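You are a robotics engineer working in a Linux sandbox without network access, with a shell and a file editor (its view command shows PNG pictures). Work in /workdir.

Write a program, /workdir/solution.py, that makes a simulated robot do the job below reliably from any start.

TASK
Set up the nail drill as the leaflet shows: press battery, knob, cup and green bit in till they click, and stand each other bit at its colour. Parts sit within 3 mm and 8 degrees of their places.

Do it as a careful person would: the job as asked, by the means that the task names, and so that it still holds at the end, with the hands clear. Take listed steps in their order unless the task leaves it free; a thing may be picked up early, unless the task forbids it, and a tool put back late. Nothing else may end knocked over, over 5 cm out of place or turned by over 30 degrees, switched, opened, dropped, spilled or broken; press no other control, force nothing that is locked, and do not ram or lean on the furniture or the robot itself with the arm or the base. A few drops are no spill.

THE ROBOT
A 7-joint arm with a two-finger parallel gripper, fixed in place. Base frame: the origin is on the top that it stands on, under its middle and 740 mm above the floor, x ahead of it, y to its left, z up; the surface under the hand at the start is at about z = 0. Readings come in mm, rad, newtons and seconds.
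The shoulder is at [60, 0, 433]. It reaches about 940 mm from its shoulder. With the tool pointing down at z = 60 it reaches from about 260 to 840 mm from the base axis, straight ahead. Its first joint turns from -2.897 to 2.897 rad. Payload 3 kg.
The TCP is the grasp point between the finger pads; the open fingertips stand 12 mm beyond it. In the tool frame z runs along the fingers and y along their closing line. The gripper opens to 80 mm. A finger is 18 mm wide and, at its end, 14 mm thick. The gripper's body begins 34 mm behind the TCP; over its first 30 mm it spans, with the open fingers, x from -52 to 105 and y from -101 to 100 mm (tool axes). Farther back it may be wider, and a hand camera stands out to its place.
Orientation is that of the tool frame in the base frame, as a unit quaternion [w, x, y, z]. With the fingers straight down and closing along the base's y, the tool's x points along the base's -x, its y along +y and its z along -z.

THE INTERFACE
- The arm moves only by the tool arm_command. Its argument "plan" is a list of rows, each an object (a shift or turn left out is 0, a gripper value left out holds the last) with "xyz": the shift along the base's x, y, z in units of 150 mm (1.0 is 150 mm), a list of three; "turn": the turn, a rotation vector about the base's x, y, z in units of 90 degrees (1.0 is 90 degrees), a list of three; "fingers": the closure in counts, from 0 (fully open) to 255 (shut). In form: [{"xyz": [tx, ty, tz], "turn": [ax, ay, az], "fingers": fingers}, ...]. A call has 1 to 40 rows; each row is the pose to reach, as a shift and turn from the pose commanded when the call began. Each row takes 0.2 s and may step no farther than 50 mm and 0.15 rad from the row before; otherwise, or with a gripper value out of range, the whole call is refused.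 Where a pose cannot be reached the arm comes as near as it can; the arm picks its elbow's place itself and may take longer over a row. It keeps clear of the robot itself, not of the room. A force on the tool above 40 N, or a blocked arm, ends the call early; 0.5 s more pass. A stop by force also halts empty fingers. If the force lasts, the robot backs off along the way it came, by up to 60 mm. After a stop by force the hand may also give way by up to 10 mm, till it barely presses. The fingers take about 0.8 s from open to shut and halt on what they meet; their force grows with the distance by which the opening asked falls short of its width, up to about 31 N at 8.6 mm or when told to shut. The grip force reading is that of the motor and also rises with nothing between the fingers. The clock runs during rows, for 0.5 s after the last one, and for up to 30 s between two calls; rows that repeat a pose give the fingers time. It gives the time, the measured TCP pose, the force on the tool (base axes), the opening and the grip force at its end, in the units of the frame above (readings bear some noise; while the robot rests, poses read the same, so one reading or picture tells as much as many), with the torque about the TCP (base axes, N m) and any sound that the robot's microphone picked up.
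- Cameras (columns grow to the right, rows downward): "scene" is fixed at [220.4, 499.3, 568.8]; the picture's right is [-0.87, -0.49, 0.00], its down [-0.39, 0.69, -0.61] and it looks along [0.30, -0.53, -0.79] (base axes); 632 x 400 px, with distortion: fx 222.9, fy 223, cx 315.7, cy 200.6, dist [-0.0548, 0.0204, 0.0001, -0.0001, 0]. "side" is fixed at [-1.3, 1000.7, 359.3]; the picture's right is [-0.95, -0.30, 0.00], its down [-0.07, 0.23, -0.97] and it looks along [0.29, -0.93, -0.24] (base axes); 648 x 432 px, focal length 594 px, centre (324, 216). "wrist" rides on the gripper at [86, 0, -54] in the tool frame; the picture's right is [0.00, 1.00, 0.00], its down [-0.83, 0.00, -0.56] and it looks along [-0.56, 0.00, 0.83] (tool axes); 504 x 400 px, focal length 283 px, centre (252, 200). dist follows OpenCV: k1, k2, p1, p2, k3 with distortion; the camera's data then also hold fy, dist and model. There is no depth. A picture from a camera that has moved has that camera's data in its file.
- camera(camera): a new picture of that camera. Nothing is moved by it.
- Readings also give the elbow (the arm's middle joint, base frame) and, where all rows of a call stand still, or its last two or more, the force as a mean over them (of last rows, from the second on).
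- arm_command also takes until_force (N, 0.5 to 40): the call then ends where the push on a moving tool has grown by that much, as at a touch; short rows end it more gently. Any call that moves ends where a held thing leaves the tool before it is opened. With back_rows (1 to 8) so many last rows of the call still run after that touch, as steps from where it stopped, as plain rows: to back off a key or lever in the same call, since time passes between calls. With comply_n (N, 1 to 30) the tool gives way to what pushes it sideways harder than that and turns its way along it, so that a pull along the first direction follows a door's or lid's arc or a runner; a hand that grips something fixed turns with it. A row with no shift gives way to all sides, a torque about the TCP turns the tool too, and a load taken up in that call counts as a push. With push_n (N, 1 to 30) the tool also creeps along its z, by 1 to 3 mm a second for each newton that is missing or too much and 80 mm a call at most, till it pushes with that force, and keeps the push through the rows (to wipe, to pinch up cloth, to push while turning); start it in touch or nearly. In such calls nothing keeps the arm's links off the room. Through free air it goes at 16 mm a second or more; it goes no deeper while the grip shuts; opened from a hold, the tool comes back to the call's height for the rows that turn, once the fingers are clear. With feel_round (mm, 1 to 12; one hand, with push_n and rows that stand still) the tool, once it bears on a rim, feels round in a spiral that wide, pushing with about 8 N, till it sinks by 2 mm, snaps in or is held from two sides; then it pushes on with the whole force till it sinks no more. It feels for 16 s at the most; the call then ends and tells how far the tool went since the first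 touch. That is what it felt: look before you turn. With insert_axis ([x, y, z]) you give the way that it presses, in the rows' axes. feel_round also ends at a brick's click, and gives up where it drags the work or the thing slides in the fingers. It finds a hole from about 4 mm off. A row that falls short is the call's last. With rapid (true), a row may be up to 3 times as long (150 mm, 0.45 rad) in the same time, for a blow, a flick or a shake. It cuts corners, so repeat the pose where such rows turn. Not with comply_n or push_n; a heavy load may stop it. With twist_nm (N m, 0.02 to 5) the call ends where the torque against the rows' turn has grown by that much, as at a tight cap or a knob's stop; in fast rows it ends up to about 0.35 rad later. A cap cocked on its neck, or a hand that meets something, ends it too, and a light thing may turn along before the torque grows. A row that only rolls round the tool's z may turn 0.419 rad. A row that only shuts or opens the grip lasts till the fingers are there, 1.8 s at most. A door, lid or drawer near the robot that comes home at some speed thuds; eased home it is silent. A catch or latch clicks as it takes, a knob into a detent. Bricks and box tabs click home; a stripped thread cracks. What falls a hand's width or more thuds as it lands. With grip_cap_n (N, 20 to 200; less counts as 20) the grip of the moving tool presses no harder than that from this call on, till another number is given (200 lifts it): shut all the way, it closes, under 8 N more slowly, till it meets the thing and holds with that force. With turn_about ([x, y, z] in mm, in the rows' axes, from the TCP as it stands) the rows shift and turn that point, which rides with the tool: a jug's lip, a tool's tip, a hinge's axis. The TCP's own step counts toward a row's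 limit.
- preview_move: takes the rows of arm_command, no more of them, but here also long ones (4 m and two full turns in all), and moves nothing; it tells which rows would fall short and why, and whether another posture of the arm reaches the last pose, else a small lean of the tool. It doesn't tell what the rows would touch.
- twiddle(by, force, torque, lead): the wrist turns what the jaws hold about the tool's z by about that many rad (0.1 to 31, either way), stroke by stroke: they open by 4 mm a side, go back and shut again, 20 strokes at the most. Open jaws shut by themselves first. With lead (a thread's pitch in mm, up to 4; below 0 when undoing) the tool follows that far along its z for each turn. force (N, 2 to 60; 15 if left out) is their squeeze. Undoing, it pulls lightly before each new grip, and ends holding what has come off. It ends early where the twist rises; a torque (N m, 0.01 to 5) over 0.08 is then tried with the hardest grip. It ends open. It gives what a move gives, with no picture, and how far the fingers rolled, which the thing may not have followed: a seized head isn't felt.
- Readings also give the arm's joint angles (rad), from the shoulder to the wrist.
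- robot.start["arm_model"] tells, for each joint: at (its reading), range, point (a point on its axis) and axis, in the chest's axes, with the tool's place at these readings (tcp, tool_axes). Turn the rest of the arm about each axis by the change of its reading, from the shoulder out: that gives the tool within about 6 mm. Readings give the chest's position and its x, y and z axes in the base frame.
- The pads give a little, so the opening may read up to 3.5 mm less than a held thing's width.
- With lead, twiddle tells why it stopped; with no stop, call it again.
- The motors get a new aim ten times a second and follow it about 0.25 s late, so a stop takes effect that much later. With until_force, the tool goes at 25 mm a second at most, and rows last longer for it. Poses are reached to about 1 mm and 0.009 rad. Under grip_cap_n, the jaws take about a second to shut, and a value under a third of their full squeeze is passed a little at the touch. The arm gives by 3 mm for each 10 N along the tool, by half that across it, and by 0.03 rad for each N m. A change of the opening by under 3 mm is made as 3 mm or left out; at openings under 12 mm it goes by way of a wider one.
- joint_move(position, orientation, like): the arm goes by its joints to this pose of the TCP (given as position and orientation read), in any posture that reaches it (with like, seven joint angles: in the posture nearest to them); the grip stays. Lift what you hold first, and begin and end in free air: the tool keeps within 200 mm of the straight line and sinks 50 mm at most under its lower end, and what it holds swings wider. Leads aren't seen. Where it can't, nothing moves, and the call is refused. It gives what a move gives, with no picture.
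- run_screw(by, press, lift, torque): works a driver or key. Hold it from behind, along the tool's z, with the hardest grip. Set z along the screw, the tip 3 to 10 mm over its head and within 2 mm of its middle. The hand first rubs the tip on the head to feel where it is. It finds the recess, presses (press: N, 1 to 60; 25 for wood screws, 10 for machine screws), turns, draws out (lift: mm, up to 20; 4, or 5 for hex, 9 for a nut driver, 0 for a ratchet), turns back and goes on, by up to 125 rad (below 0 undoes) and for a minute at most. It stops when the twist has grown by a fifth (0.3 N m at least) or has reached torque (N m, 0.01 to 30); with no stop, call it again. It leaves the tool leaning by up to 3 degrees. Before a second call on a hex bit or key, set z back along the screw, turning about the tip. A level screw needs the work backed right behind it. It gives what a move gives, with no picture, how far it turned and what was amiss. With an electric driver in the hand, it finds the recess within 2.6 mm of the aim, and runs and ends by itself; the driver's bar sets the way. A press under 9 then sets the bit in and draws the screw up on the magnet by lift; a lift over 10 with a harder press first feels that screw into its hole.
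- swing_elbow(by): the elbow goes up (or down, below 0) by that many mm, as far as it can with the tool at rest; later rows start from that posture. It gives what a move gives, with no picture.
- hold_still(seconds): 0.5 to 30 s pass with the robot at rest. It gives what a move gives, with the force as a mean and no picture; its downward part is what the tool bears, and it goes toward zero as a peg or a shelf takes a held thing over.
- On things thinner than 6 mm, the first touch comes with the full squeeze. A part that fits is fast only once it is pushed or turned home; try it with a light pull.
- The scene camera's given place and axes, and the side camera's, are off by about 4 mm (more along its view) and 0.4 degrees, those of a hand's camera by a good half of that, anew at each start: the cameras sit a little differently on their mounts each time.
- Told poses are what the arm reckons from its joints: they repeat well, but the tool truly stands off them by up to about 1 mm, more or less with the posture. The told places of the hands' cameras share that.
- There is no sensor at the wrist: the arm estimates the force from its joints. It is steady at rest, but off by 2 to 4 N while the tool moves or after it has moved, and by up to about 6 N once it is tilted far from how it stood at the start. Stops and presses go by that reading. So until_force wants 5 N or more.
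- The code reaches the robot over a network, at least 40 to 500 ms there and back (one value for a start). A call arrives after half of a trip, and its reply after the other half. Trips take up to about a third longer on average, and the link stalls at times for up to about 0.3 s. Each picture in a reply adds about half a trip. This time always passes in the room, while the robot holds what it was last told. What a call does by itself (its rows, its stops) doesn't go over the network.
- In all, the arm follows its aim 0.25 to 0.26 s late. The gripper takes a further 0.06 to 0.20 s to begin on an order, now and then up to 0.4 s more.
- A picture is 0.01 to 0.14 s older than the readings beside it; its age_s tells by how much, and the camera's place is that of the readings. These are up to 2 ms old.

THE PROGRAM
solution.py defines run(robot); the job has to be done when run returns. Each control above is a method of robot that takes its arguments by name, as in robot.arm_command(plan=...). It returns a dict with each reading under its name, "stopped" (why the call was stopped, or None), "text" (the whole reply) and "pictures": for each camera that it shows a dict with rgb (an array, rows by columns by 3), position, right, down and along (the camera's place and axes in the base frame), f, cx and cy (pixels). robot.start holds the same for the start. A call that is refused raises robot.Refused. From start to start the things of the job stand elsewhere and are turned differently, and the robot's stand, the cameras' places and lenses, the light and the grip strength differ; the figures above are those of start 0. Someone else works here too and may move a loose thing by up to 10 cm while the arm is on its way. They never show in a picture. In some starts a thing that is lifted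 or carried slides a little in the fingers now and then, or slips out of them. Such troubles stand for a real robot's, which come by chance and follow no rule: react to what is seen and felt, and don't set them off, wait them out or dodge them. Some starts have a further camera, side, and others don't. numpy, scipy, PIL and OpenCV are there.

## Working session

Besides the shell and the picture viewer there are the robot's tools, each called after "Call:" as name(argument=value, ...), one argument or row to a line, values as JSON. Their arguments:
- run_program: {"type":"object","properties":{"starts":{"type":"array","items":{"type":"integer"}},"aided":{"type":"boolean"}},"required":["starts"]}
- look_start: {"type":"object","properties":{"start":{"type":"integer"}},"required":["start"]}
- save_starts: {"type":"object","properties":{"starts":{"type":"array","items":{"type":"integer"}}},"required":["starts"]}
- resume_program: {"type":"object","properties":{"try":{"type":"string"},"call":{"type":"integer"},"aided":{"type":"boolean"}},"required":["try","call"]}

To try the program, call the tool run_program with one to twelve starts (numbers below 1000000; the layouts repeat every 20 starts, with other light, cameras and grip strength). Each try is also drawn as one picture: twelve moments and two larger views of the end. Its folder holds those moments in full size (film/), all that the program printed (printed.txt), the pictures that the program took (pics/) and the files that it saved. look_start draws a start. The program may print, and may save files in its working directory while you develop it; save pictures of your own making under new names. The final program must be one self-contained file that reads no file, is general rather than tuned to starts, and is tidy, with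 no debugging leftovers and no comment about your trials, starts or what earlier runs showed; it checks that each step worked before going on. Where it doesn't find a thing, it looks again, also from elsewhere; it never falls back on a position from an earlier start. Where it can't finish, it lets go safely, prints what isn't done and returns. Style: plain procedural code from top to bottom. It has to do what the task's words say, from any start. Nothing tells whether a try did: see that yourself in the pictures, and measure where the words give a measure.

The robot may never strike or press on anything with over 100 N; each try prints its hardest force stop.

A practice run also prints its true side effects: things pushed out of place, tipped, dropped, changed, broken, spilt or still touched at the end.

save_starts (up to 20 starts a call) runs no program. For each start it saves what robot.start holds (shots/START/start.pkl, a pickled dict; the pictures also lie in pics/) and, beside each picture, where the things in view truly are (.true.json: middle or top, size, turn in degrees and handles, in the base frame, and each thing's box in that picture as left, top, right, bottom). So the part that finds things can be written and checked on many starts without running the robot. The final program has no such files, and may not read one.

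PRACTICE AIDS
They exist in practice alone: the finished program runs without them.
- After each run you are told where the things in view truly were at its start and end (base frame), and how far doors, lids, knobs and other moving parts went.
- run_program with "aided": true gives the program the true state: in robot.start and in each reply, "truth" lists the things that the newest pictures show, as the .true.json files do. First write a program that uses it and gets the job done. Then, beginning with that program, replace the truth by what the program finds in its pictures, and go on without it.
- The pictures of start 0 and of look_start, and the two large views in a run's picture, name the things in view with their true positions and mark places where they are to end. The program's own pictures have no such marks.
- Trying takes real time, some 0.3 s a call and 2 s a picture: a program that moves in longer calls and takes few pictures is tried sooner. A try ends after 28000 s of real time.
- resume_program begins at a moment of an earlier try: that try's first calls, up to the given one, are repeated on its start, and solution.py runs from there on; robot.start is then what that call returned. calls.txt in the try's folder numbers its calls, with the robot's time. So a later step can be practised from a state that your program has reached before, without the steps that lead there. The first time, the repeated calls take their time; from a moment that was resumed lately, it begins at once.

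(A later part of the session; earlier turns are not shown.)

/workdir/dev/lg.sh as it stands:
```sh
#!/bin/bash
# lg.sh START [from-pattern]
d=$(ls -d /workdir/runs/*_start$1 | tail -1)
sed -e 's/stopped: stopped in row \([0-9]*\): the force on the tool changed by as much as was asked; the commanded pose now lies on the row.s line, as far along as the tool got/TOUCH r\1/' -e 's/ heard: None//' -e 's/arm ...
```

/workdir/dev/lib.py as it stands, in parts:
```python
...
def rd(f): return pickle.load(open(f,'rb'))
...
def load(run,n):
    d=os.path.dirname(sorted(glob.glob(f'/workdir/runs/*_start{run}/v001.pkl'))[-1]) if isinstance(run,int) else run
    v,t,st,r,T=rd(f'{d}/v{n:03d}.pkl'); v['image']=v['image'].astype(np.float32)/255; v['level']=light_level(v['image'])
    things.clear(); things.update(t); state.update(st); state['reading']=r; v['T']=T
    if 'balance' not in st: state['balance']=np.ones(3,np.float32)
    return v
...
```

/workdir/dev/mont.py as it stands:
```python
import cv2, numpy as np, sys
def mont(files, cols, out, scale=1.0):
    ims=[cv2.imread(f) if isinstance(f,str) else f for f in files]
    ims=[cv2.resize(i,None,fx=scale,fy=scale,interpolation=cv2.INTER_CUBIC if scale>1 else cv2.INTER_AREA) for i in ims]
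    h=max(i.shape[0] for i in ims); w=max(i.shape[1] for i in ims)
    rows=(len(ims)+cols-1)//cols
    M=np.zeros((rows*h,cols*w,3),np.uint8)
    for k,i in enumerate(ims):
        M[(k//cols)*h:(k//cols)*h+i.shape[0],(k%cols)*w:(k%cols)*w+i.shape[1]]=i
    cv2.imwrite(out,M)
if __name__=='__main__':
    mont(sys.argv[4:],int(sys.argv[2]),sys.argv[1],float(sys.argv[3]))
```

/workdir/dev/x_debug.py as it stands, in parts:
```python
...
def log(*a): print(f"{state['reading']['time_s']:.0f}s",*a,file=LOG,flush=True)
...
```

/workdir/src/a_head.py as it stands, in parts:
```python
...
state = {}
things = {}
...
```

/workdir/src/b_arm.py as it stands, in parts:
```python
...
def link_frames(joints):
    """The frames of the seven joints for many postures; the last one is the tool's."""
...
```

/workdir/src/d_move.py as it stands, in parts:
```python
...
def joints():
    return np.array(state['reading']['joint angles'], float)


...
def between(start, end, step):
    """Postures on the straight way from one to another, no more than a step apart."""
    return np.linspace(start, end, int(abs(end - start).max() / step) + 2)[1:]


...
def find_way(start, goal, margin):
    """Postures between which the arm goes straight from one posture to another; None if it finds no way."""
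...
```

Call:
run_program(
  starts=[363,370,390,364,365,366,367,368,371,372,373,374],
  aided=true,
)

```text
start 363: the program ran to its end; ended at 1105 s after 642 calls; force stops 0; side effects: none; picture: runs/036_start363/film.png
truly, at the start (base frame, mm): nail drill dock middle [335.0, 217.0, 26.0], turned 8.0 degrees; drill handpiece middle [331.0, 461.0, 59.0], turned 84.0 degrees; polishing bit middle [290.0, -12.0, 28.0], turned 90.0 degrees; polishing bit middle [170.0, 69.0, 29.0], turned 90.0 degrees; polishing bit middle [329.0, 69.0, 29.0], turned 90.0 degrees; polishing bit middle [250.0, 69.0, 27.0], turned 90.0 degrees; drill battery pack middle [219.0, 543.0, 49.0], turned -76.0 degrees; speed knob middle [236.0, 466.0, 29.0], turned 84.0 degrees; handpiece cup middle [414.0, 542.0, 21.0], turned 3.0 degrees; polishing bit middle [205.0, -11.0, 30.0], turned 90.0 degrees; nail drill leaflet middle [579.0, 243.0, 133.0], turned -89.0 degrees; nail drill parts board middle [250.0, 29.0, 10.0], turned -90.0 degrees
truly, at the end (base frame, mm): nail drill dock middle [334.0, 217.0, 26.0], turned 8.0 degrees; drill handpiece middle [386.0, 246.0, 99.0], turned -29.0 degrees; polishing bit middle [291.0, 175.0, 45.0], turned 47.0 degrees; polishing bit middle [323.0, 180.0, 46.0], turned -91.0 degrees; polishing bit middle [355.0, 184.0, 46.0], turned 45.0 degrees; polishing bit middle [386.0, 188.0, 44.0], turned -11.0 degrees; drill battery pack middle [275.0, 231.0, 44.0], turned -171.0 degrees; speed knob middle [331.0, 237.0, 49.0], turned -99.0 degrees; handpiece cup middle [386.0, 247.0, 50.0], turned 48.0 degrees; polishing bit middle [386.0, 246.0, 163.0], turned -151.0 degrees; nail drill parts board middle [250.0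, 29.0, 10.0], turned -90.0 degrees; nail drill leaflet middle [579.0, 243.0, 133.0], turned -89.0 degrees
Trouble: the green slipped out of the fingers.
Trouble: the blue did not go in.
The nail drill is set up.
cpu 269 pictures 129

start 370: the program ran to its end; ended at 1012 s after 533 calls; force stops 0; side effects: none; picture: runs/036_start370/film.png
truly, at the start (base frame, mm): nail drill dock middle [367.0, -91.0, 26.0], turned 177.0 degrees; drill handpiece middle [520.0, 26.0, 59.0], turned 39.0 degrees; polishing bit middle [115.0, -292.0, 28.0], turned 41.0 degrees; polishing bit middle [141.0, -129.0, 21.0], turned 89.0 degrees; polishing bit middle [201.0, -268.0, 29.0], turned 41.0 degrees; polishing bit middle [149.0, -209.0, 27.0], turned 41.0 degrees; drill battery pack middle [500.0, 163.0, 49.0], turned -121.0 degrees; speed knob middle [457.0, 96.0, 29.0], turned 39.0 degrees; handpiece cup middle [575.0, 76.0, 30.0], turned 39.0 degrees; polishing bit middle [59.0, -227.0, 30.0], turned 41.0 degrees; nail drill parts board middle [510.0, 94.0, 10.0], turned -141.0 degrees
truly, at the end (base frame, mm): nail drill dock middle [367.0, -91.0, 26.0], turned 177.0 degrees; drill handpiece middle [309.0, -110.0, 99.0], turned 60.0 degrees; polishing bit middle [417.0, -58.0, 45.0], turned -59.0 degrees; polishing bit middle [385.0, -56.0, 46.0], turned -179.0 degrees; polishing bit middle [353.0, -55.0, 46.0], turned 94.0 degrees; polishing bit middle [321.0, -53.0, 44.0], turned -171.0 degrees; drill battery pack middle [422.0, -116.0, 44.0], turned 177.0 degrees; speed knob middle [366.0, -111.0, 49.0], turned 84.0 degrees; handpiece cup middle [309.0, -110.0, 50.0], turned 87.0 degrees; polishing bit middle [309.0, -110.0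, 163.0], turned 114.0 degrees; nail drill parts board middle [510.0, 94.0, 10.0], turned -141.0 degrees
The nail drill is set up.
cpu 256 pictures 116

start 390: the program ran to its end; ended at 895 s after 545 calls; force stops 0; side effects: none; picture: runs/036_start390/film.png
truly, at the start (base frame, mm): nail drill dock middle [367.0, -91.0, 26.0], turned 177.0 degrees; drill handpiece middle [520.0, 26.0, 59.0], turned 39.0 degrees; polishing bit middle [115.0, -292.0, 28.0], turned 41.0 degrees; polishing bit middle [141.0, -129.0, 21.0], turned 89.0 degrees; polishing bit middle [201.0, -268.0, 29.0], turned 41.0 degrees; polishing bit middle [149.0, -209.0, 27.0], turned 41.0 degrees; drill battery pack middle [500.0, 163.0, 49.0], turned -121.0 degrees; speed knob middle [457.0, 97.0, 29.0], turned 39.0 degrees; handpiece cup middle [575.0, 77.0, 30.0], turned 39.0 degrees; polishing bit middle [60.0, -227.0, 30.0], turned 41.0 degrees; nail drill parts board middle [119.0, -235.0, 10.0], turned -139.0 degrees; nail drill leaflet middle [573.0, -211.0, 133.0], turned -133.0 degrees
truly, at the end (base frame, mm): nail drill dock middle [367.0, -91.0, 26.0], turned 177.0 degrees; drill handpiece middle [309.0, -110.0, 99.0], turned 55.0 degrees; polishing bit middle [417.0, -58.0, 45.0], turned 73.0 degrees; polishing bit middle [385.0, -56.0, 46.0], turned 150.0 degrees; polishing bit middle [352.0, -54.0, 46.0], turned 100.0 degrees; polishing bit middle [321.0, -52.0, 44.0], turned -119.0 degrees; drill battery pack middle [422.0, -116.0, 44.0], turned 176.0 degrees; speed knob middle [366.0, -111.0, 49.0], turned 120.0 degrees; handpiece cup middle [310.0, -110.0, 50.0], turned 80.0 degrees; polishing bit middle [309.0, -110.0, 163.0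], turned 105.0 degrees; nail drill parts board middle [510.0, 94.0, 10.0], turned -141.0 degrees
The nail drill is set up.
cpu 277 pictures 117

start 364: the program ran to its end; ended at 773 s after 369 calls; force stops 1, the hardest at 40 N; side effects: drill cup on the floor; picture: runs/036_start364/film.png
truly, at the start (base frame, mm): nail drill dock middle [336.0, 193.0, 26.0], turned -15.0 degrees; drill handpiece middle [310.0, 383.0, 59.0], turned 90.0 degrees; polishing bit middle [294.0, -126.0, 28.0], turned 90.0 degrees; polishing bit middle [173.0, -46.0, 29.0], turned 91.0 degrees; polishing bit middle [331.0, -45.0, 29.0], turned 91.0 degrees; polishing bit middle [253.0, -45.0, 27.0], turned 91.0 degrees; drill battery pack middle [190.0, 453.0, 49.0], turned -70.0 degrees; speed knob middle [215.0, 378.0, 29.0], turned 90.0 degrees; handpiece cup middle [430.0, 431.0, 15.0], turned 83.0 degrees; polishing bit middle [208.0, -126.0, 30.0], turned 91.0 degrees; nail drill leaflet middle [560.0, 172.0, 133.0], turned -90.0 degrees; nail drill parts board middle [253.0, -85.0, 10.0], turned -89.0 degrees
truly, at the end (base frame, mm): nail drill dock middle [337.0, 193.0, 26.0], turned -15.0 degrees; drill handpiece middle [310.0, 383.0, 59.0], turned 90.0 degrees; polishing bit middle [294.0, -126.0, 28.0], turned 90.0 degrees; polishing bit middle [173.0, -46.0, 29.0], turned 91.0 degrees; polishing bit middle [331.0, -45.0, 29.0], turned 91.0 degrees; polishing bit middle [253.0, -45.0, 27.0], turned 91.0 degrees; drill battery pack middle [289.0, 229.0, 44.0], turned 165.0 degrees; speed knob middle [342.0, 212.0, 49.0], turned -104.0 degrees; handpiece cup middle [-223.0, -12.0, -725.0], turned 8.0 degrees; polishing bit middle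 [208.0, -126.0, 30.0], turned 91.0 degrees; nail drill leaflet middle [560.0, 172.0, 133.0], turned -90.0 degrees; nail drill parts board middle [253.0, -85.0, 10.0], turned -89.0 degrees
Trouble: the cup slipped out of the fingers.
Trouble: the cup slipped out of the fingers.
Trouble: the cup or its place was not found.
Trouble: the cup or its place was not found.
Trouble: the cup or its place was not found.
Trouble: the cup or its place was not found.
Trouble: the cup or its place was not found.
Not done: cup, handpiece, green, black, red, blue, yellow
cpu 216 pictures 97

start 365: the program ran to its end; ended at 993 s after 537 calls; force stops 0; side effects: none; picture: runs/036_start365/film.png
truly, at the start (base frame, mm): nail drill dock middle [315.0, 203.0, 26.0], turned -43.0 degrees; drill handpiece middle [340.0, 383.0, 59.0], turned 90.0 degrees; polishing bit middle [320.0, -114.0, 28.0], turned 95.0 degrees; polishing bit middle [194.0, -44.0, 29.0], turned 95.0 degrees; polishing bit middle [352.0, -30.0, 29.0], turned 95.0 degrees; polishing bit middle [273.0, -37.0, 27.0], turned 95.0 degrees; drill battery pack middle [220.0, 453.0, 49.0], turned -70.0 degrees; speed knob middle [245.0, 378.0, 29.0], turned 90.0 degrees; handpiece cup middle [427.0, 398.0, 15.0], turned 76.0 degrees; polishing bit middle [235.0, -120.0, 30.0], turned 95.0 degrees; nail drill leaflet middle [556.0, 45.0, 133.0], turned -97.0 degrees; nail drill parts board middle [280.0, 418.0, 10.0], turned -90.0 degrees
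truly, at the end (base frame, mm): nail drill dock middle [315.0, 203.0, 26.0], turned -43.0 degrees; drill handpiece middle [372.0, 182.0, 99.0], turned 149.0 degrees; polishing bit middle [255.0, 209.0, 45.0], turned -7.0 degrees; polishing bit middle [279.0, 187.0, 46.0], turned -160.0 degrees; polishing bit middle [303.0, 166.0, 46.0], turned -175.0 degrees; polishing bit middle [326.0, 144.0, 44.0], turned -19.0 degrees; drill battery pack middle [289.0, 257.0, 44.0], turned 137.0 degrees; speed knob middle [329.0, 218.0, 49.0], turned 128.0 degrees; handpiece cup middle [371.0, 181.0, 50.0], turned -82.0 degrees; polishing bit middle [372.0, 182.0, 163.0], turned 170.0 degrees; nail drill leaflet middle [556.0, 45.0, 133.0], turned -97.0 degrees; nail drill parts board middle [277.0, -77.0, 10.0], turned -85.0 degrees
The nail drill is set up.
cpu 194 pictures 115

start 366: the program ran to its end; ended at 906 s after 556 calls; force stops 0; side effects: none; picture: runs/036_start366/film.png
truly, at the start (base frame, mm): nail drill dock middle [312.0, 123.0, 26.0], turned 156.0 degrees; drill handpiece middle [312.0, 319.0, 59.0], turned 92.0 degrees; polishing bit middle [312.0, -173.0, 28.0], turned 100.0 degrees; polishing bit middle [179.0, -114.0, 29.0], turned 100.0 degrees; polishing bit middle [336.0, -87.0, 29.0], turned 100.0 degrees; polishing bit middle [258.0, -100.0, 27.0], turned 100.0 degrees; drill battery pack middle [189.0, 384.0, 49.0], turned -68.0 degrees; speed knob middle [217.0, 310.0, 29.0], turned 92.0 degrees; handpiece cup middle [411.0, 422.0, 15.0], turned -75.0 degrees; polishing bit middle [228.0, -187.0, 30.0], turned 100.0 degrees; nail drill leaflet middle [545.0, 114.0, 133.0], turned -84.0 degrees; nail drill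 parts board middle [265.0, -140.0, 10.0], turned -80.0 degrees
truly, at the end (base frame, mm): nail drill dock middle [312.0, 123.0, 26.0], turned 156.0 degrees; drill handpiece middle [252.0, 126.0, 99.0], turned 171.0 degrees; polishing bit middle [370.0, 137.0, 45.0], turned -97.0 degrees; polishing bit middle [340.0, 150.0, 46.0], turned 80.0 degrees; polishing bit middle [312.0, 163.0, 46.0], turned 96.0 degrees; polishing bit middle [282.0, 175.0, 44.0], turned 115.0 degrees; drill battery pack middle [354.0, 80.0, 43.0], turned 156.0 degrees; speed knob middle [303.0, 105.0, 49.0], turned 163.0 degrees; handpiece cup middle [251.0, 126.0, 50.0], turned -14.0 degrees; polishing bit middle [252.0, 126.0, 163.0], turned 179.0 degrees; nail drill leaflet middle [545.0, 114.0, 133.0], turned -84.0 degrees
The nail drill is set up.
cpu 235 pictures 126

start 367: the program ran to its end; ended at 825 s after 457 calls; force stops 0; side effects: none; picture: runs/036_start367/film.png
truly, at the start (base frame, mm): nail drill dock middle [291.0, 168.0, 26.0], turned -69.0 degrees; drill handpiece middle [316.0, 388.0, 59.0], turned 101.0 degrees; polishing bit middle [313.0, -132.0, 28.0], turned 92.0 degrees; polishing bit middle [348.0, -49.0, 29.0], turned 92.0 degrees; drill battery pack middle [185.0, 435.0, 49.0], turned -59.0 degrees; speed knob middle [224.0, 366.0, 29.0], turned 101.0 degrees; handpiece cup middle [415.0, 456.0, 15.0], turned 96.0 degrees; polishing bit middle [228.0, -134.0, 30.0], turned 92.0 degrees; nail drill leaflet middle [565.0, 142.0, 133.0], turned -89.0 degrees; nail drill parts board middle [271.0, -92.0, 10.0], turned -88.0 degrees
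truly, at the end (base frame, mm): nail drill dock middle [197.0, 154.0, 26.0], turned -69.0 degrees; drill handpiece middle [237.0, 110.0, 99.0], turned 173.0 degrees; polishing bit middle [313.0, -132.0, 28.0], turned 92.0 degrees; polishing bit middle [189.0, -56.0, 29.0], turned 92.0 degrees; polishing bit middle [348.0, -49.0, 29.0], turned 86.0 degrees; polishing bit middle [548.0, -244.0, 5.0], turned -68.0 degrees; drill battery pack middle [198.0, 215.0, 44.0], turned -70.0 degrees; speed knob middle [216.0, 162.0, 49.0], turned -145.0 degrees; handpiece cup middle [238.0, 110.0, 50.0], turned -2.0 degrees; polishing bit middle [237.0, 110.0, 163.0], turned 165.0 degrees; nail drill leaflet middle [565.0, 142.0, 133.0], turned -89.0 degrees; nail drill parts board middle [271.0, -92.0, 10.0], turned -88.0 degrees
Trouble: the dock is not where it was.
Trouble: the hand has no room.
Trouble: the hand cannot get at the black.
Trouble: the hand cannot get at the black.
Trouble: the hand cannot get at the black.
Trouble: the hand has no room.
Trouble: the hand has no room.
Trouble: the hand cannot get at the red.
Trouble: the hand cannot get at the blue.
Trouble: the hand cannot get at the yellow.
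Trouble: the hand cannot get at the black.
Trouble: the hand cannot get at the blue.
Trouble: the hand cannot get at the yellow.
Trouble: the hand cannot get at the black.
Trouble: the hand cannot get at the blue.
Trouble: the hand cannot get at the yellow.
Trouble: the hand cannot get at the black.
Trouble: the hand cannot get at the red.
Trouble: the hand cannot get at the blue.
Trouble: the hand cannot get at the yellow.
Trouble: the hand cannot get at the black.
Trouble: the hand cannot get at the red.
Trouble: the hand cannot get at the blue.
Trouble: the hand cannot get at the yellow.
Trouble: the hand cannot get at the red.
Trouble: the hand cannot get at the blue.
Trouble: the hand cannot get at the yellow.
Trouble: the hand cannot get at the red.
Trouble: the hand cannot get at the blue.
Trouble: the hand cannot get at the yellow.
Not done: black, red, blue, yellow
cpu 599 pictures 99

start 368: the program ran to its end; ended at 957 s after 569 calls; force stops 0; side effects: none; picture: runs/036_start368/film.png
truly, at the start (base frame, mm): nail drill dock middle [318.0, 162.0, 26.0], turned 87.0 degrees; drill handpiece middle [317.0, 367.0, 59.0], turned 97.0 degrees; polishing bit middle [310.0, -135.0, 28.0], turned 95.0 degrees; polishing bit middle [183.0, -64.0, 29.0], turned 95.0 degrees; polishing bit middle [341.0, -51.0, 29.0], turned 95.0 degrees; polishing bit middle [268.0, 27.0, 4.0], turned 139.0 degrees; drill battery pack middle [190.0, 422.0, 49.0], turned -63.0 degrees; speed knob middle [224.0, 351.0, 29.0], turned 97.0 degrees; handpiece cup middle [304.0, 441.0, 30.0], turned 97.0 degrees; polishing bit middle [224.0, -141.0, 30.0], turned 95.0 degrees; nail drill leaflet middle [569.0, 76.0, 133.0], turned -91.0 degrees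; nail drill parts board middle [266.0, -97.0, 10.0], turned -85.0 degrees
truly, at the end (base frame, mm): nail drill dock middle [318.0, 162.0, 26.0], turned 88.0 degrees; drill handpiece middle [299.0, 219.0, 99.0], turned 86.0 degrees; polishing bit middle [352.0, 113.0, 45.0], turned 67.0 degrees; polishing bit middle [353.0, 145.0, 46.0], turned 37.0 degrees; polishing bit middle [355.0, 176.0, 46.0], turned -180.0 degrees; polishing bit middle [357.0, 208.0, 44.0], turned -87.0 degrees; drill battery pack middle [294.0, 107.0, 43.0], turned -93.0 degrees; speed knob middle [298.0, 163.0, 49.0], turned 93.0 degrees; handpiece cup middle [299.0, 219.0, 50.0], turned -5.0 degrees; polishing bit middle [299.0, 219.0, 163.0], turned 114.0 degrees; nail drill leaflet middle [569.0, 76.0, 133.0], turned -91.0 degrees; nail drill parts board middle [266.0, -97.0, 10.0], turned -85.0 degrees
The nail drill is set up.
cpu 287 pictures 130

start 371: the program ran to its end; ended at 1233 s after 749 calls; force stops 5, the hardest at 40 N; side effects: none; picture: runs/036_start371/film.png
truly, at the start (base frame, mm): nail drill dock middle [414.0, -19.0, 26.0], turned -141.0 degrees; drill handpiece middle [577.0, 81.0, 59.0], turned 50.0 degrees; polishing bit middle [192.0, -224.0, 28.0], turned 41.0 degrees; polishing bit middle [173.0, -80.0, 29.0], turned 41.0 degrees; polishing bit middle [279.0, -199.0, 29.0], turned 41.0 degrees; polishing bit middle [288.0, -88.0, 5.0], turned -26.0 degrees; drill battery pack middle [530.0, 211.0, 49.0], turned -110.0 degrees; speed knob middle [501.0, 138.0, 29.0], turned 50.0 degrees; handpiece cup middle [621.0, 141.0, 30.0], turned 50.0 degrees; polishing bit middle [136.0, -160.0, 30.0], turned 41.0 degrees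; nail drill leaflet middle [572.0, -198.0, 133.0], turned -135.0 degrees; nail drill parts board middle [553.0, 146.0, 10.0], turned -130.0 degrees
truly, at the end (base frame, mm): nail drill dock middle [415.0, -19.0, 26.0], turned -141.0 degrees; drill handpiece middle [384.0, -72.0, 99.0], turned 30.0 degrees; polishing bit middle [429.0, 38.0, 45.0], turned -147.0 degrees; polishing bit middle [109.0, 30.0, 7.0], turned -12.0 degrees; polishing bit middle [380.0, -1.0, 46.0], turned 110.0 degrees; polishing bit middle [354.0, -21.0, 44.0], turned 16.0 degrees; drill battery pack middle [472.0, -1.0, 44.0], turned -142.0 degrees; speed knob middle [427.0, -35.0, 49.0], turned -151.0 degrees; handpiece cup middle [385.0, -72.0, 50.0], turned -154.0 degrees; polishing bit middle [384.0, -72.0, 163.0], turned 134.0 degrees
Trouble: the black slipped out of the fingers.
Trouble: the red did not come away.
Trouble: the blue slipped out of the fingers.
Trouble: the blue or its place was not found.
Trouble: the blue or its place was not found.
Trouble: the blue or its place was not found.
Trouble: the blue or its place was not found.
Trouble: the blue or its place was not found.
Trouble: the blue or its place was not found.
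Not done: blue
cpu 362 pictures 177

start 372: the program ran to its end; ended at 1055 s after 597 calls; force stops 0; side effects: none; picture: runs/036_start372/film.png
truly, at the start (base frame, mm): nail drill dock middle [430.0, -20.0, 26.0], turned 109.0 degrees; drill handpiece middle [590.0, 104.0, 59.0], turned 44.0 degrees; polishing bit middle [252.0, -218.0, 28.0], turned 42.0 degrees; polishing bit middle [232.0, -75.0, 29.0], turned 42.0 degrees; polishing bit middle [338.0, -193.0, 29.0], turned 42.0 degrees; polishing bit middle [285.0, -134.0, 27.0], turned 42.0 degrees; drill battery pack middle [558.0, 239.0, 49.0], turned -116.0 degrees; speed knob middle [521.0, 169.0, 29.0], turned 44.0 degrees; handpiece cup middle [660.0, 65.0, 20.0], turned -21.0 degrees; polishing bit middle [196.0, -154.0, 30.0], turned 42.0 degrees; nail drill leaflet middle [533.0, -252.0, 133.0], turned -136.0 degrees; nail drill parts board middle [574.0, 172.0, 10.0], turned -136.0 degrees; nail drill parts board middle [256.0, -161.0, 10.0], turned -138.0 degrees
truly, at the end (base frame, mm): nail drill dock middle [431.0, -20.0, 26.0], turned 109.0 degrees; drill handpiece middle [391.0, 25.0, 99.0], turned 16.0 degrees; polishing bit middle [480.0, -53.0, 45.0], turned -47.0 degrees; polishing bit middle [470.0, -23.0, 46.0], turned -84.0 degrees; polishing bit middle [460.0, 7.0, 46.0], turned -98.0 degrees; polishing bit middle [449.0, 37.0, 44.0], turned -24.0 degrees; drill battery pack middle [428.0, -80.0, 43.0], turned -71.0 degrees; speed knob middle [412.0, -27.0, 49.0], turned 124.0 degrees; handpiece cup middle [391.0, 25.0, 50.0], turned 99.0 degrees; polishing bit middle [391.0, 25.0, 163.0], turned 113.0 degrees
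Trouble: the red slipped out of the fingers.
The nail drill is set up.
cpu 298 pictures 132

start 373: the program ran to its end; ended at 1187 s after 631 calls; force stops 0; side effects: none; picture: runs/036_start373/film.png
truly, at the start (base frame, mm): nail drill dock middle [302.0, 126.0, 26.0], turned -113.0 degrees; drill handpiece middle [308.0, 312.0, 59.0], turned 84.0 degrees; polishing bit middle [312.0, -178.0, 28.0], turned 88.0 degrees; polishing bit middle [194.0, -94.0, 29.0], turned 88.0 degrees; polishing bit middle [353.0, -98.0, 29.0], turned 88.0 degrees; polishing bit middle [257.0, -18.0, 5.0], turned 69.0 degrees; drill battery pack middle [196.0, 394.0, 49.0], turned -76.0 degrees; speed knob middle [213.0, 317.0, 29.0], turned 84.0 degrees; handpiece cup middle [423.0, 375.0, 15.0], turned -83.0 degrees; polishing bit middle [227.0, -175.0, 30.0], turned 88.0 degrees; nail drill leaflet middle [531.0, 13.0, 133.0], turned -92.0 degrees; nail drill parts board middle [252.0, 353.0, 10.0], turned -96.0 degrees; nail drill parts board middle [273.0, -136.0, 10.0], turned -92.0 degrees
truly, at the end (base frame, mm): nail drill dock middle [303.0, 124.0, 26.0], turned -113.0 degrees; drill handpiece middle [300.0, 64.0, 99.0], turned 123.0 degrees; polishing bit middle [289.0, 182.0, 45.0], turned 143.0 degrees; polishing bit middle [276.0, 153.0, 46.0], turned 121.0 degrees; polishing bit middle [264.0, 123.0, 46.0], turned 170.0 degrees; polishing bit middle [251.0, 94.0, 44.0], turned -29.0 degrees; drill battery pack middle [345.0, 166.0, 43.0], turned -113.0 degrees; speed knob middle [321.0, 116.0, 49.0], turned -14.0 degrees; handpiece cup middle [301.0, 64.0, 50.0], turned -60.0 degrees; polishing bit middle [300.0, 64.0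, 163.0], turned 140.0 degrees; nail drill leaflet middle [531.0, 13.0, 133.0], turned -92.0 degrees
The nail drill is set up.
cpu 314 pictures 124

start 374: the program ran to its end; ended at 1324 s after 694 calls; force stops 0; side effects: none; picture: runs/036_start374/film.png
truly, at the start (base frame, mm): nail drill dock middle [399.0, 2.0, 26.0], turned 156.0 degrees; drill handpiece middle [544.0, 89.0, 59.0], turned 33.0 degrees; polishing bit middle [186.0, -235.0, 28.0], turned 53.0 degrees; polishing bit middle [231.0, -42.0, 7.0], turned -126.0 degrees; polishing bit middle [265.0, -193.0, 29.0], turned 53.0 degrees; polishing bit middle [241.0, -59.0, 5.0], turned 57.0 degrees; drill battery pack middle [536.0, 228.0, 49.0], turned -127.0 degrees; speed knob middle [487.0, 166.0, 29.0], turned 33.0 degrees; handpiece cup middle [604.0, 134.0, 30.0], turned 33.0 degrees; polishing bit middle [118.0, -183.0, 30.0], turned 53.0 degrees; nail drill leaflet middle [586.0, -168.0, 133.0], turned -133.0 degrees; nail drill parts board middle [540.0, 158.0, 10.0], turned -147.0 degrees
truly, at the end (base frame, mm): nail drill dock middle [399.0, 2.0, 26.0], turned 156.0 degrees; drill handpiece middle [339.0, 4.0, 99.0], turned -132.0 degrees; polishing bit middle [458.0, 15.0, 45.0], turned 83.0 degrees; polishing bit middle [429.0, 28.0, 46.0], turned 30.0 degrees; polishing bit middle [400.0, 41.0, 46.0], turned 85.0 degrees; polishing bit middle [371.0, 54.0, 44.0], turned -46.0 degrees; drill battery pack middle [441.0, -42.0, 43.0], turned 155.0 degrees; speed knob middle [391.0, -17.0, 49.0], turned -102.0 degrees; handpiece cup middle [339.0, 5.0, 50.0], turned -17.0 degrees; polishing bit middle [339.0, 4.0, 163.0], turned 104.0 degrees
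Trouble: the hand was held up on its way.
Trouble: the hand has no room.
The nail drill is set up.
cpu 315 pictures 137
```

```bash
cd /workdir; dev/lg.sh 364 "place knob" | grep -v "plan_pick.*False\|REFUSED\|grasped grip" | head -60; echo; dev/lg.sh 371 "place green" | grep -v "plan_pick.*False\|REFUSED\|grasped grip\|refine\|measure_hold" | head -70
```

```text
401s place knob v45 c205 cpu7 
401s plan_pick cup v45 c205 cost 6.6 slant 45 skew 0 at [432.2 443.8 17.6] open 44 q [1. 1.3 -0. 1. -0.3 1.6 -0.4] goal [396.9 198.5 28. ]
401s prepare cup v45 c205 
416s refine cup v46 c211 [428.7 409. 15.1] err [1.1 -0.2 0.1] tilt 90:90
419s refine cup v47 c213 [428.5 409.1 15.3] err [1. -0.1 0.5] tilt 90:90
422s refine cup v48 c215 [428.6 408.9 14.7] err [1. -0.3 -0.3] tilt 90:90
430s measure_hold v49 c220 grip@[0.3 -0.2 3.7] tip@[23.5 -0.1 27.2] slant 44.5 side -0.3 gap 28.9 err [0.6 -0.2 -0.3] tilt 89:90
430s pick cup v49 c220 
430s joint_move call 221 stopped: the held thing left the tool; the commanded pose is now the measured one heard: thud F [0.7, 0.0, -1.3] at [494.6, 460.1, 195.3] gap 0.0
435s place cup RAISED Failed('the cup slipped out of the fingers') v 49 call 221
458s survey v54 c234 [50, 15, -20, -55, 85]
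473s inspect cup v56 c241 (True, 'err [1.1 -0.9 -0.2] tilt 90:90')
473s take_stock v56 c241 cpu7 
473s plan_pick cup v56 c241 cpu19 cost 4.1 slant -90 skew -0 at [447.2 510.5 18.8] open 44 q [0.9 0.9 0. 1.8 -0. 0.5 -2.2] goal [512.5 -286.3 14.8]
514s refine cup v57 c247 [412.5 512.4 13.9] err [-0.5 -1. -0.8] tilt 89:90
517s refine cup v58 c249 [413.1 512.4 13.9] err [-0. -1. -0.3] tilt 88:90
520s refine cup v59 c251 [413.3 512.1 14. ] err [0.2 -1.1 -0.2] tilt 88:90
527s measure_hold v60 c256 grip@[-0.4 0.4 3.4] tip@[-33.4 0.3 4.6] slant -87.9 side 0.1 gap 28.5 err [0.3 -1.5 0.1] tilt 88:90
527s pick cup v60 c256 
550s call 265 TOUCH r8 F [0.5, 0.7, 0.4] at [511.7, -253.0, 18.4] gap 28.5
570s inspect cup v62 c274 cpu5 (True, 'err [0.2 -1. -0.2] tilt 90:90')
570s put_down v62 c274 cpu8 
570s plan_pick cup v62 c274 cost 8.5 slant 45 skew 0 at [511.8 -251.1 17.6] open 44 q [0.8 1.2 -0.8 2.3 0.2 0. -1.5] goal [396.9 198.5 28. ]
570s prepare cup v62 c274 cpu57 
588s refine cup v63 c281 [513. -286.3 14.6] err [0.6 -0.3 -0.2] tilt 90:90
591s refine cup v64 c283 [512.9 -286. 15.2] err [0.5 -0. 0.4] tilt 90:90
593s refine cup v65 c285 [513. -286.1 14.8] err [0.6 -0.1 -0.1] tilt 90:90
601s measure_hold v66 c290 grip@[0.2 0.4 4.1] tip@[23.2 0.9 27.8] slant 44.1 side -0.8 gap 28.9 err [-0.4 0.1 -0.2] tilt 89:90
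601s pick cup v66 c290 
611s joint_move call 294 stopped: the held thing left the tool; the commanded pose is now the measured one heard: thud, thud F [-0.4, -0.2, -3.4] at [582.1, 2.1, 374.6] gap 0.0
613s place cup RAISED Failed('the cup slipped out of the fingers') v 66 call 294
613s joint_move call 295 stopped: None heard: thud, thud F [1.2, -0.6, 0.1] at [501.8, -111.8, 365.1] gap 0.0
630s survey v71 c306 [50, 15, -20, -55, 85]
630s take_stock v71 c306 cpu8 
655s survey v76 c318 [50, 15, -20, -55, 85]
655s take_stock v76 c318 cpu8 
681s survey v81 c330 [50, 15, -20, -55, 85]
681s take_stock v81 c330 cpu8 
706s survey v86 c342 [50, 15, -20, -55, 85]
706s take_stock v86 c342 cpu11 
735s survey v91 c354 [50, 15, -20, -55, 85]
735s take_stock v91 c354 cpu8 
761s survey v96 c366 [50, 15, -20, -55, 85]
761s take_stock v96 c366 cpu7 

555s place green v76 c325 cpu4 
555s plan_pick black v76 c325 cost 8.0 slant 37 skew -0 at [214.8 -465.3 16. ] open 27 q [0.1 1.2 -0.8 2.4 0.2 0. -1.5] goal [355. -20.7 21.6]
555s prepare black v76 c325 
575s call 338 TOUCH r9 F [3.7, -0.6, -0.5] at [215.6, -465.8, 15.1] gap 26.9
583s pick black v80 c343 
596s joint_move call 348 stopped: the held thing left the tool; the commanded pose is now the measured one heard: thud F [3.2, -1.0, -1.5] at [451.3, -73.9, 213.0] gap 0.0
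597s place black RAISED Failed('the black slipped out of the fingers') v 80 call 348
612s survey v85 c361 [50, 15, -20, -55, -90]
638s inspect black v87 c369 cpu7 (True, 'err [-0.3 1. 0.7] tilt 83:82')
638s take_stock v87 c369 cpu17 
638s plan_drag black v87 c369 cpu14 [443.9 -148.5 24.6] z [0.2 0.1 -1. ] shift [-35. 0. 0.]
679s call 377 TOUCH r16 F [2.4, -0.5, -1.1] at [444.3, -148.5, 24.4] gap 6.1
709s inspect black v90 c389 cpu5 (True, 'err [0.4 0.8 -0.3] tilt 83:82')
709s drag black v90 c389 cpu20 
709s plan_drag black v90 c389 [433.9 -150.7 24.6] z [0.2 0. -1. ] shift [-30.3 -17.5 0. ]
735s call 400 TOUCH r16 F [1.1, -1.6, -0.4] at [434.4, -151.6, 24.1] gap 6.1
773s inspect black v93 c416 cpu5 (True, 'err [-0.4 0.3 -0.3] tilt 83:82')
773s drag black v93 c416 cpu10 
773s plan_pick black v93 c416 cpu4 cost 13.6 slant 94 skew 2 at [427.1 -157.1 14.7] open 27 q [-0.1 0.6 -0.3 2.7 -0.4 -0.3 0.7] goal [510.1 177.7 21.7]
795s call 429 TOUCH r8 F [1.8, -0.8, -1.0] at [426.9, -157.2, 13.8] gap 26.9
803s pick black v97 c434 
816s call 444 TOUCH r9 F [2.6, -1.4, 0.9] at [484.2, 203.4, 34.6] gap 11.5
834s inspect black v99 c455 (True, 'err [-0.7 0.2 -0.6] tilt 83:82')
834s put_down v99 c455 cpu5 
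834s plan_pick black v99 c455 cost 7.1 slant 22 skew -0 at [482.6 206.4 34.6] open 27 q [1.1 0.8 -0.2 2.2 -1.3 1. -0.2] goal [355. -20.7 21.6]
834s prepare black v99 c455 cpu86 
853s call 468 TOUCH r9 F [4.4, 1.0, 0.6] at [482.4, 206.5, 33.7] gap 27.5
860s pick black v103 c473 
881s call 487 TOUCH r4 F [3.3, 1.3, -0.6] at [352.9, -13.7, 81.0] gap 11.2
885s push_in black v106 c491 False left [0.1 0.7 16.4] F [3.8, 3.2, 7.9] 
888s call 495 TOUCH r4 F [1.9, 0.7, 0.9] at [354.8, -15.7, 80.8] gap 11.2
891s push_in black v107 c497 False left [0.8 0.2 18. ] F [1.3, -0.1, 7.1] 
894s call 501 TOUCH r15 F [2.4, 0.6, -1.6] at [353.7, -12.0, 64.4] gap 11.2
900s push_in black v108 c504 True left [-0.1 -0.3 1. ] F [1.3, 0.1, 5.5] 
900s offset_from_seat black v109 c505 0.6952852036042252 err [-0.6 0. -1.6] tilt 0:3
906s offset_from_seat black v110 c509 -0.5463467492038632 err [0.4 0. -0.6] tilt 0:2
906s place black v110 c509 cpu7 
906s plan_pick red v110 c509 cost 1.2 slant 0 skew -0 at [277.9 -198.3 49.6] open 24 q [-1.1 0.4 0.1 2.7 -1.7 0. 0.7] goal [379.4 -1. 21.4]
906s prepare red v110 c509 
927s call 523 stopped: stopped in row 8: the held thing left the tool; the commanded pose is now the measured one F [-0.1, -0.7, -1.4] at [277.7, -198.0, 70.6] gap 0.0
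932s pick red RAISED Failed('the red did not come away') v 113 call 525
947s survey v118 c537 [50, 15, -20, -55, -90]
964s inspect red v120 c547 cpu5 (True, 'err [0.1 0.3 -1. ] tilt 6:6')
964s take_stock v120 c547 cpu9 
964s plan_pick blue v120 c547 cost 8.8 slant 38 skew 0 at [175.6 -80.4 40.7] open 26 q [-0.9 0.4 0.3 2.9 -0.7 0.6 -2.8] goal [404.4 19. 21.4]
964s prepare blue v120 c547 
990s pick blue v124 c564 
995s joint_move call 567 stopped: the held thing left the tool; the commanded pose is now the measured one heard: thud, thud F [1.0, -1.1, -0.6] at [267.9, -158.2, 192.9] gap 0.0
996s place blue RAISED Failed('the blue slipped out of the fingers') v 124 call 567
1010s survey v129 c579 [50, 15, -20, -55, -90]
1010s take_stock v129 c579 
1010s plan_pick yellow v129 c579 cost 0.8 slant -0 skew -0 at [191.8 -224.5 45.5] open 24 q [-1.2 0.4 0.4 2.8 1.8 -0.1 -0.4] goal [429.4 39. 21.4]
1010s prepare yellow v129 c579 
1032s pick yellow v133 c594 
1049s call 608 TOUCH r4 F [2.5, 0.0, -1.3] at [429.5, 39.2, 79.2] gap 9.0
1069s push_in yellow v136 c627 True left [-0.3 -0.4 1.3] F [-0.5, -4.1, 4.8] 
1069s offset_from_seat yellow v137 c628 1.213420738695028 err [-0.6 0.1 -0.9] tilt 0:3
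1074s offset_from_seat yellow v138 c632 0.19101338293755532 err [0.4 1.1 -0.9] tilt 0:0
1074s place yellow v138 c632 cpu4 
1091s survey v143 c644 [50, 15, -20, -55, -90]
1091s take_stock v143 c644 
1106s survey v148 c656 [50, 15, -20, -55, -90]
1106s take_stock v148 c656 
1106s plan_pick red v148 c656 cost 1.7 slant 7 skew -0 at [279.1 -203.9 49.3] open 24 q [-1.4 0.4 0.5 2.8 -0.8 0.3 -3.1] goal [379.5 -0.9 21.3]
1106s prepare red v148 c656 
1131s pick red v152 c672 
1149s call 685 TOUCH r15 F [2.9, -0.4, -0.4] at [380.1, -0.8, 66.4] gap 9.0
1154s push_in red v155 c687 True left [0.5 -0.1 -0.1] F [2.0, -0.6, 6.5] 
1154s offset_from_seat red v156 c688 -0.05329670460069025 err [-0.5 0.2 0.1] tilt 0:0
1159s offset_from_seat red v157 c692 1.0107223783222317 err [-0.5 0.2 -0.9] tilt 0:0
```

View /workdir/runs/036_start367/film.png

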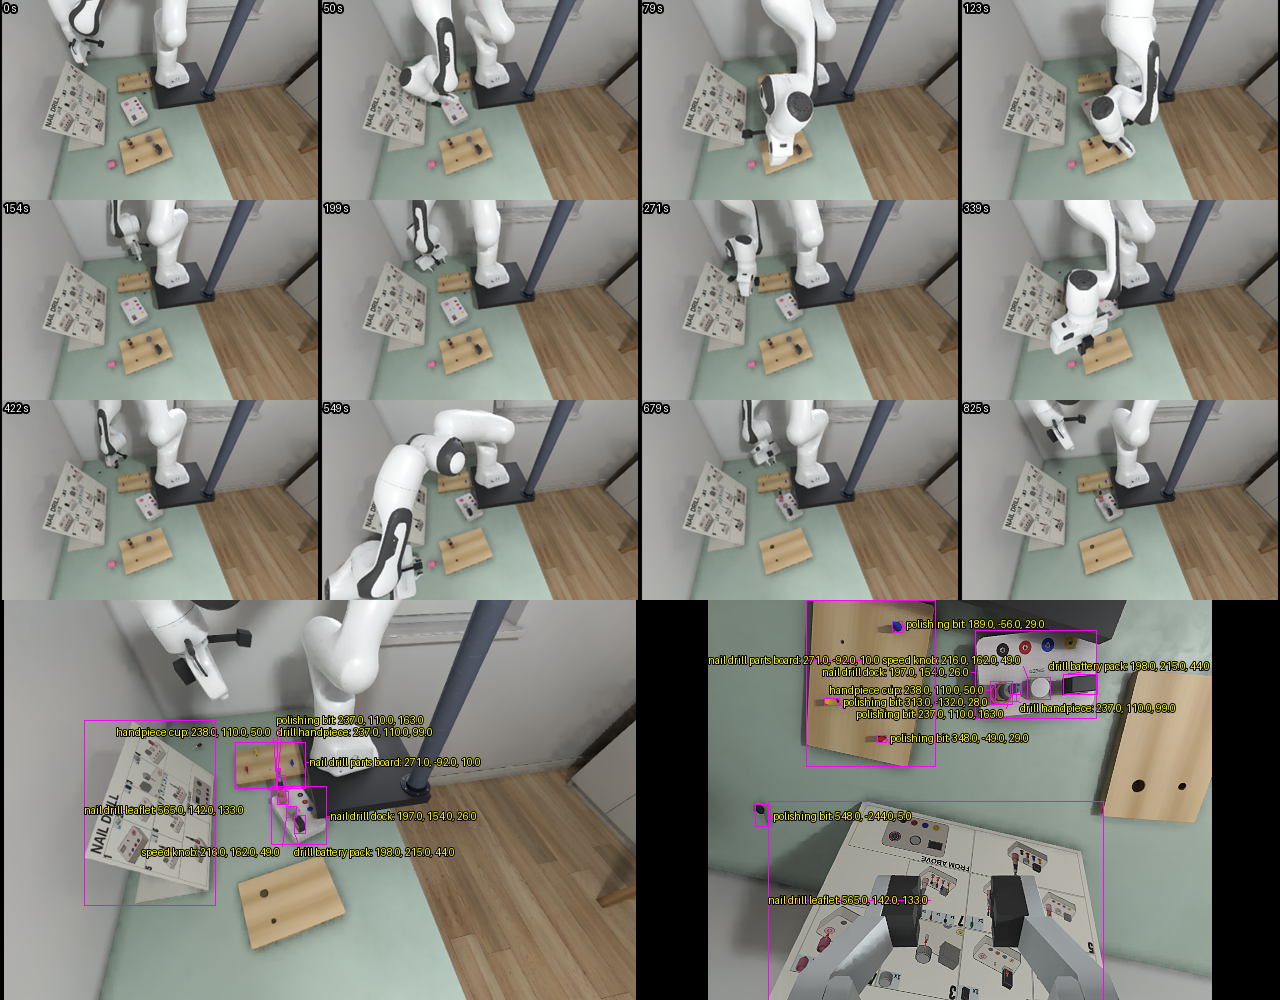

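```bash
cd /workdir; cat dev/x_drop.py; cat > dev/t66.py <<'EOF'
import glob,re,pickle,numpy as np,os
np.set_printoptions(suppress=True,precision=0)
for f in sorted(glob.glob('/workdir/runs/0[12-9]*/log.txt')):
    L=open(f).read().split('\n'); d=os.path.dirname(f)
    for i,l in enumerate(L):
        if 'left the tool' in l:
            at=np.array(eval(re.search(r'at (\[.*?\])',l).group(1)))
            nxt=next((x for x in L[i:i+6] if 'RAISED' in x),None)
            if not nxt: continue
            name=re.search(r"the (\w+) (slipped|did)",nxt); 
            if not name: continue
            name=name.group(1); v=int(re.search(r' v (\d+)',nxt).group(1))
            try:
                old=pickle.load(open(f'{d}/v{v:03d}.pkl','rb'))[4].get(name)
                T=pickle.load(open(f'{d}/v{v+5:03d}.pkl','rb'))[4].get(name)
            except Exception as e: print(d,e); continue
            c=np.array(T['centre']); same=T['centre']==old['centre']
            print(os.path.basename(d),name,l.split()[1],at,'->','unseen' if same else c,'dist',round(np.linalg.norm((c-at)[:2])))
EOF
python dev/t66.py; ls -d runs/0[12-9]*/log.txt | wc -l
```

```text
# ---- development only: let each part fall once during its lift
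DROPPED=set()
_feel_to=feel_to
def feel_to(pose,step=5.0,force=8):
    name=state['held']
    if name and step==6 and force==12 and name not in DROPPED and name in DROPS:
        DROPPED.add(name); log('FORCED DROP',name)
        glide((0.25*state['aim'][0]+0.75*pose[0],pose[1]),6)
        note(state['robot'].arm_command(plan=[{'fingers':int(255*(1-(gap()+4)/80))}]*4),state['aim'])
        glide(pose,6)
        set_fingers(0)
    _feel_to(pose,step,force)
013_start225 handpiece arm_command [340. 382. 142.] -> unseen dist 1
017_start228 green arm_command [ 233. -136.   99.] -> [ 300. -152.   25.] dist 68
022_start264 battery arm_command [190. 453. 119.] -> [168. 396.  31.] dist 62
022_start275 yellow arm_command [ 292. -154.  109.] -> [ 293. -146.   28.] dist 8
022_start275 blue joint_move [266. -68. 114.] -> [249. -86.  24.] dist 25
029_start315 cup arm_command [175. 556.  54.] -> [163. 548.  15.] dist 15
032_start306 handpiece joint_move [253. 352. 297.] -> [292. 208.  10.] dist 150
032_start310 yellow joint_move [ 207. -337.  149.] -> [ 295. -373.    5.] dist 95
032_start310 yellow arm_command [ 226. -485.   49.] -> [ 172. -506.    5.] dist 58
033_start339 battery joint_move [396. 293. 100.] -> [420. 248.  18.] dist 51
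034_start341 green joint_move [ 392. -322.  296.] -> [ 497. -285.    8.] dist 112
034_start359 battery arm_command [365.  84. 100.] -> unseen dist 1
034_start359 green joint_move [ 400. -203.  238.] -> [212. -44.   5.] dist 246
035_start378 black joint_move [ 564. -131.  209.] -> [ 614. -183.    4.] dist 72
036_start363 green joint_move [393. -21. 229.] -> [226.  36.  25.] dist 177
036_start364 cup joint_move [495. 460. 195.] -> [435. 512.  15.] dist 79
036_start364 cup joint_move [582.   2. 375.] -> [-223.  -12. -725.] dist 805
036_start371 black joint_move [451. -74. 213.] -> [ 434. -143.    4.] dist 71
036_start371 red arm_command [ 278. -198.   71.] -> [ 279. -202.   29.] dist 4
036_start371 blue joint_move [ 268. -158.  193.] -> [109.  30.   7.] dist 246
036_start372 red joint_move [ 401. -176.  132.] -> [293.  30.   4.] dist 233
69
```

```bash
cd /workdir; sed -n '560,568p;344,349p' runs/036_start371/calls.txt | cut -c1-420; cat > dev/t67.py <<'EOF'
import re,glob,numpy as np,json
R=[]
for f in glob.glob('/workdir/runs/036_*/calls.txt'):
    L=open(f).read().strip().split('\n'); prev=None
    for l in L:
        m=re.search(r'([\d.]+) ?s',l)
        R.append(l)
print(R[100][:600])
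EOF
python dev/t67.py
```

```text
344 591.9 s joint_move
345 593.7 s joint_move
346 595.7 s joint_move
347 597.3 s joint_move
348 599.2 s joint_move
349 601.0 s joint_move
560 987.8 s arm_command
561 990.0 s arm_command
562 990.0 s camera
563 993.7 s joint_move
564 994.8 s joint_move
565 995.9 s joint_move
566 998.1 s joint_move
567 1000.1 s joint_move
568 1002.2 s joint_move
101 233.4 s joint_move
```

```bash
cd /workdir; cat > dev/t68.py <<'EOF'
exec(open('/workdir/dev/lib.py').read())
import re
C=[]
for f in sorted(glob.glob('/workdir/runs/03[56]*/log.txt')):
    d=os.path.dirname(f); L=open(f).read().split('\n')
    for i,l in enumerate(L):
        m=re.match(r'\d+s pick (\w+) v(\d+)',l)
        if not m: continue
        v=int(m.group(2))
        nxt=next((x for x in L[i+1:] if re.search(r's (refine|inspect|.*RAISED)',x)),'')
        if 'refine' not in nxt: continue
        a=rd(f'{d}/v{v:03d}.pkl'); b=rd(f'{d}/v{v+1:03d}.pkl')
        C.append((os.path.basename(d),m.group(1),a[1],a[2],a[3],np.array(b[3]['joint angles'])))
pickle.dump(C,open('/workdir/out/carries.pkl','wb')); print(len(C))
S=[]
for run,name,t,st,r,goal in C:
    things.clear(); things.update(t); state.update(st); state['reading']=r
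    t0=time.time(); way=None
    for m in (39,39,28,18):
        way=find_way(joints(),goal,m)
        if way: break
    if not way: print('none',run,name); continue
    P=link_frames(np.vstack([between(a,b,.05) for a,b in zip(way,way[1:])]))[6][0]
    S.append((P[:,2].max(),P[:,2].mean(),np.linalg.norm(np.diff(P,axis=0),axis=1).sum(),len(way),time.time()-t0,abs(goal-joints()).max()))
S=np.array(S); print(np.percentile(S,[10,50,75,90,100],axis=0))
EOF
python dev/t68.py
```

```text
167
[[ 207.92  169.14  335.39    3.      0.97    0.84]
 [ 390.27  240.5   841.23    4.      1.35    2.26]
 [ 520.38  312.3  1300.36    4.      1.71    3.16]
 [ 666.56  380.87 1652.49    5.      2.19    3.8 ]
 [1254.37  670.13 3243.29    7.      5.62    4.83]]
```

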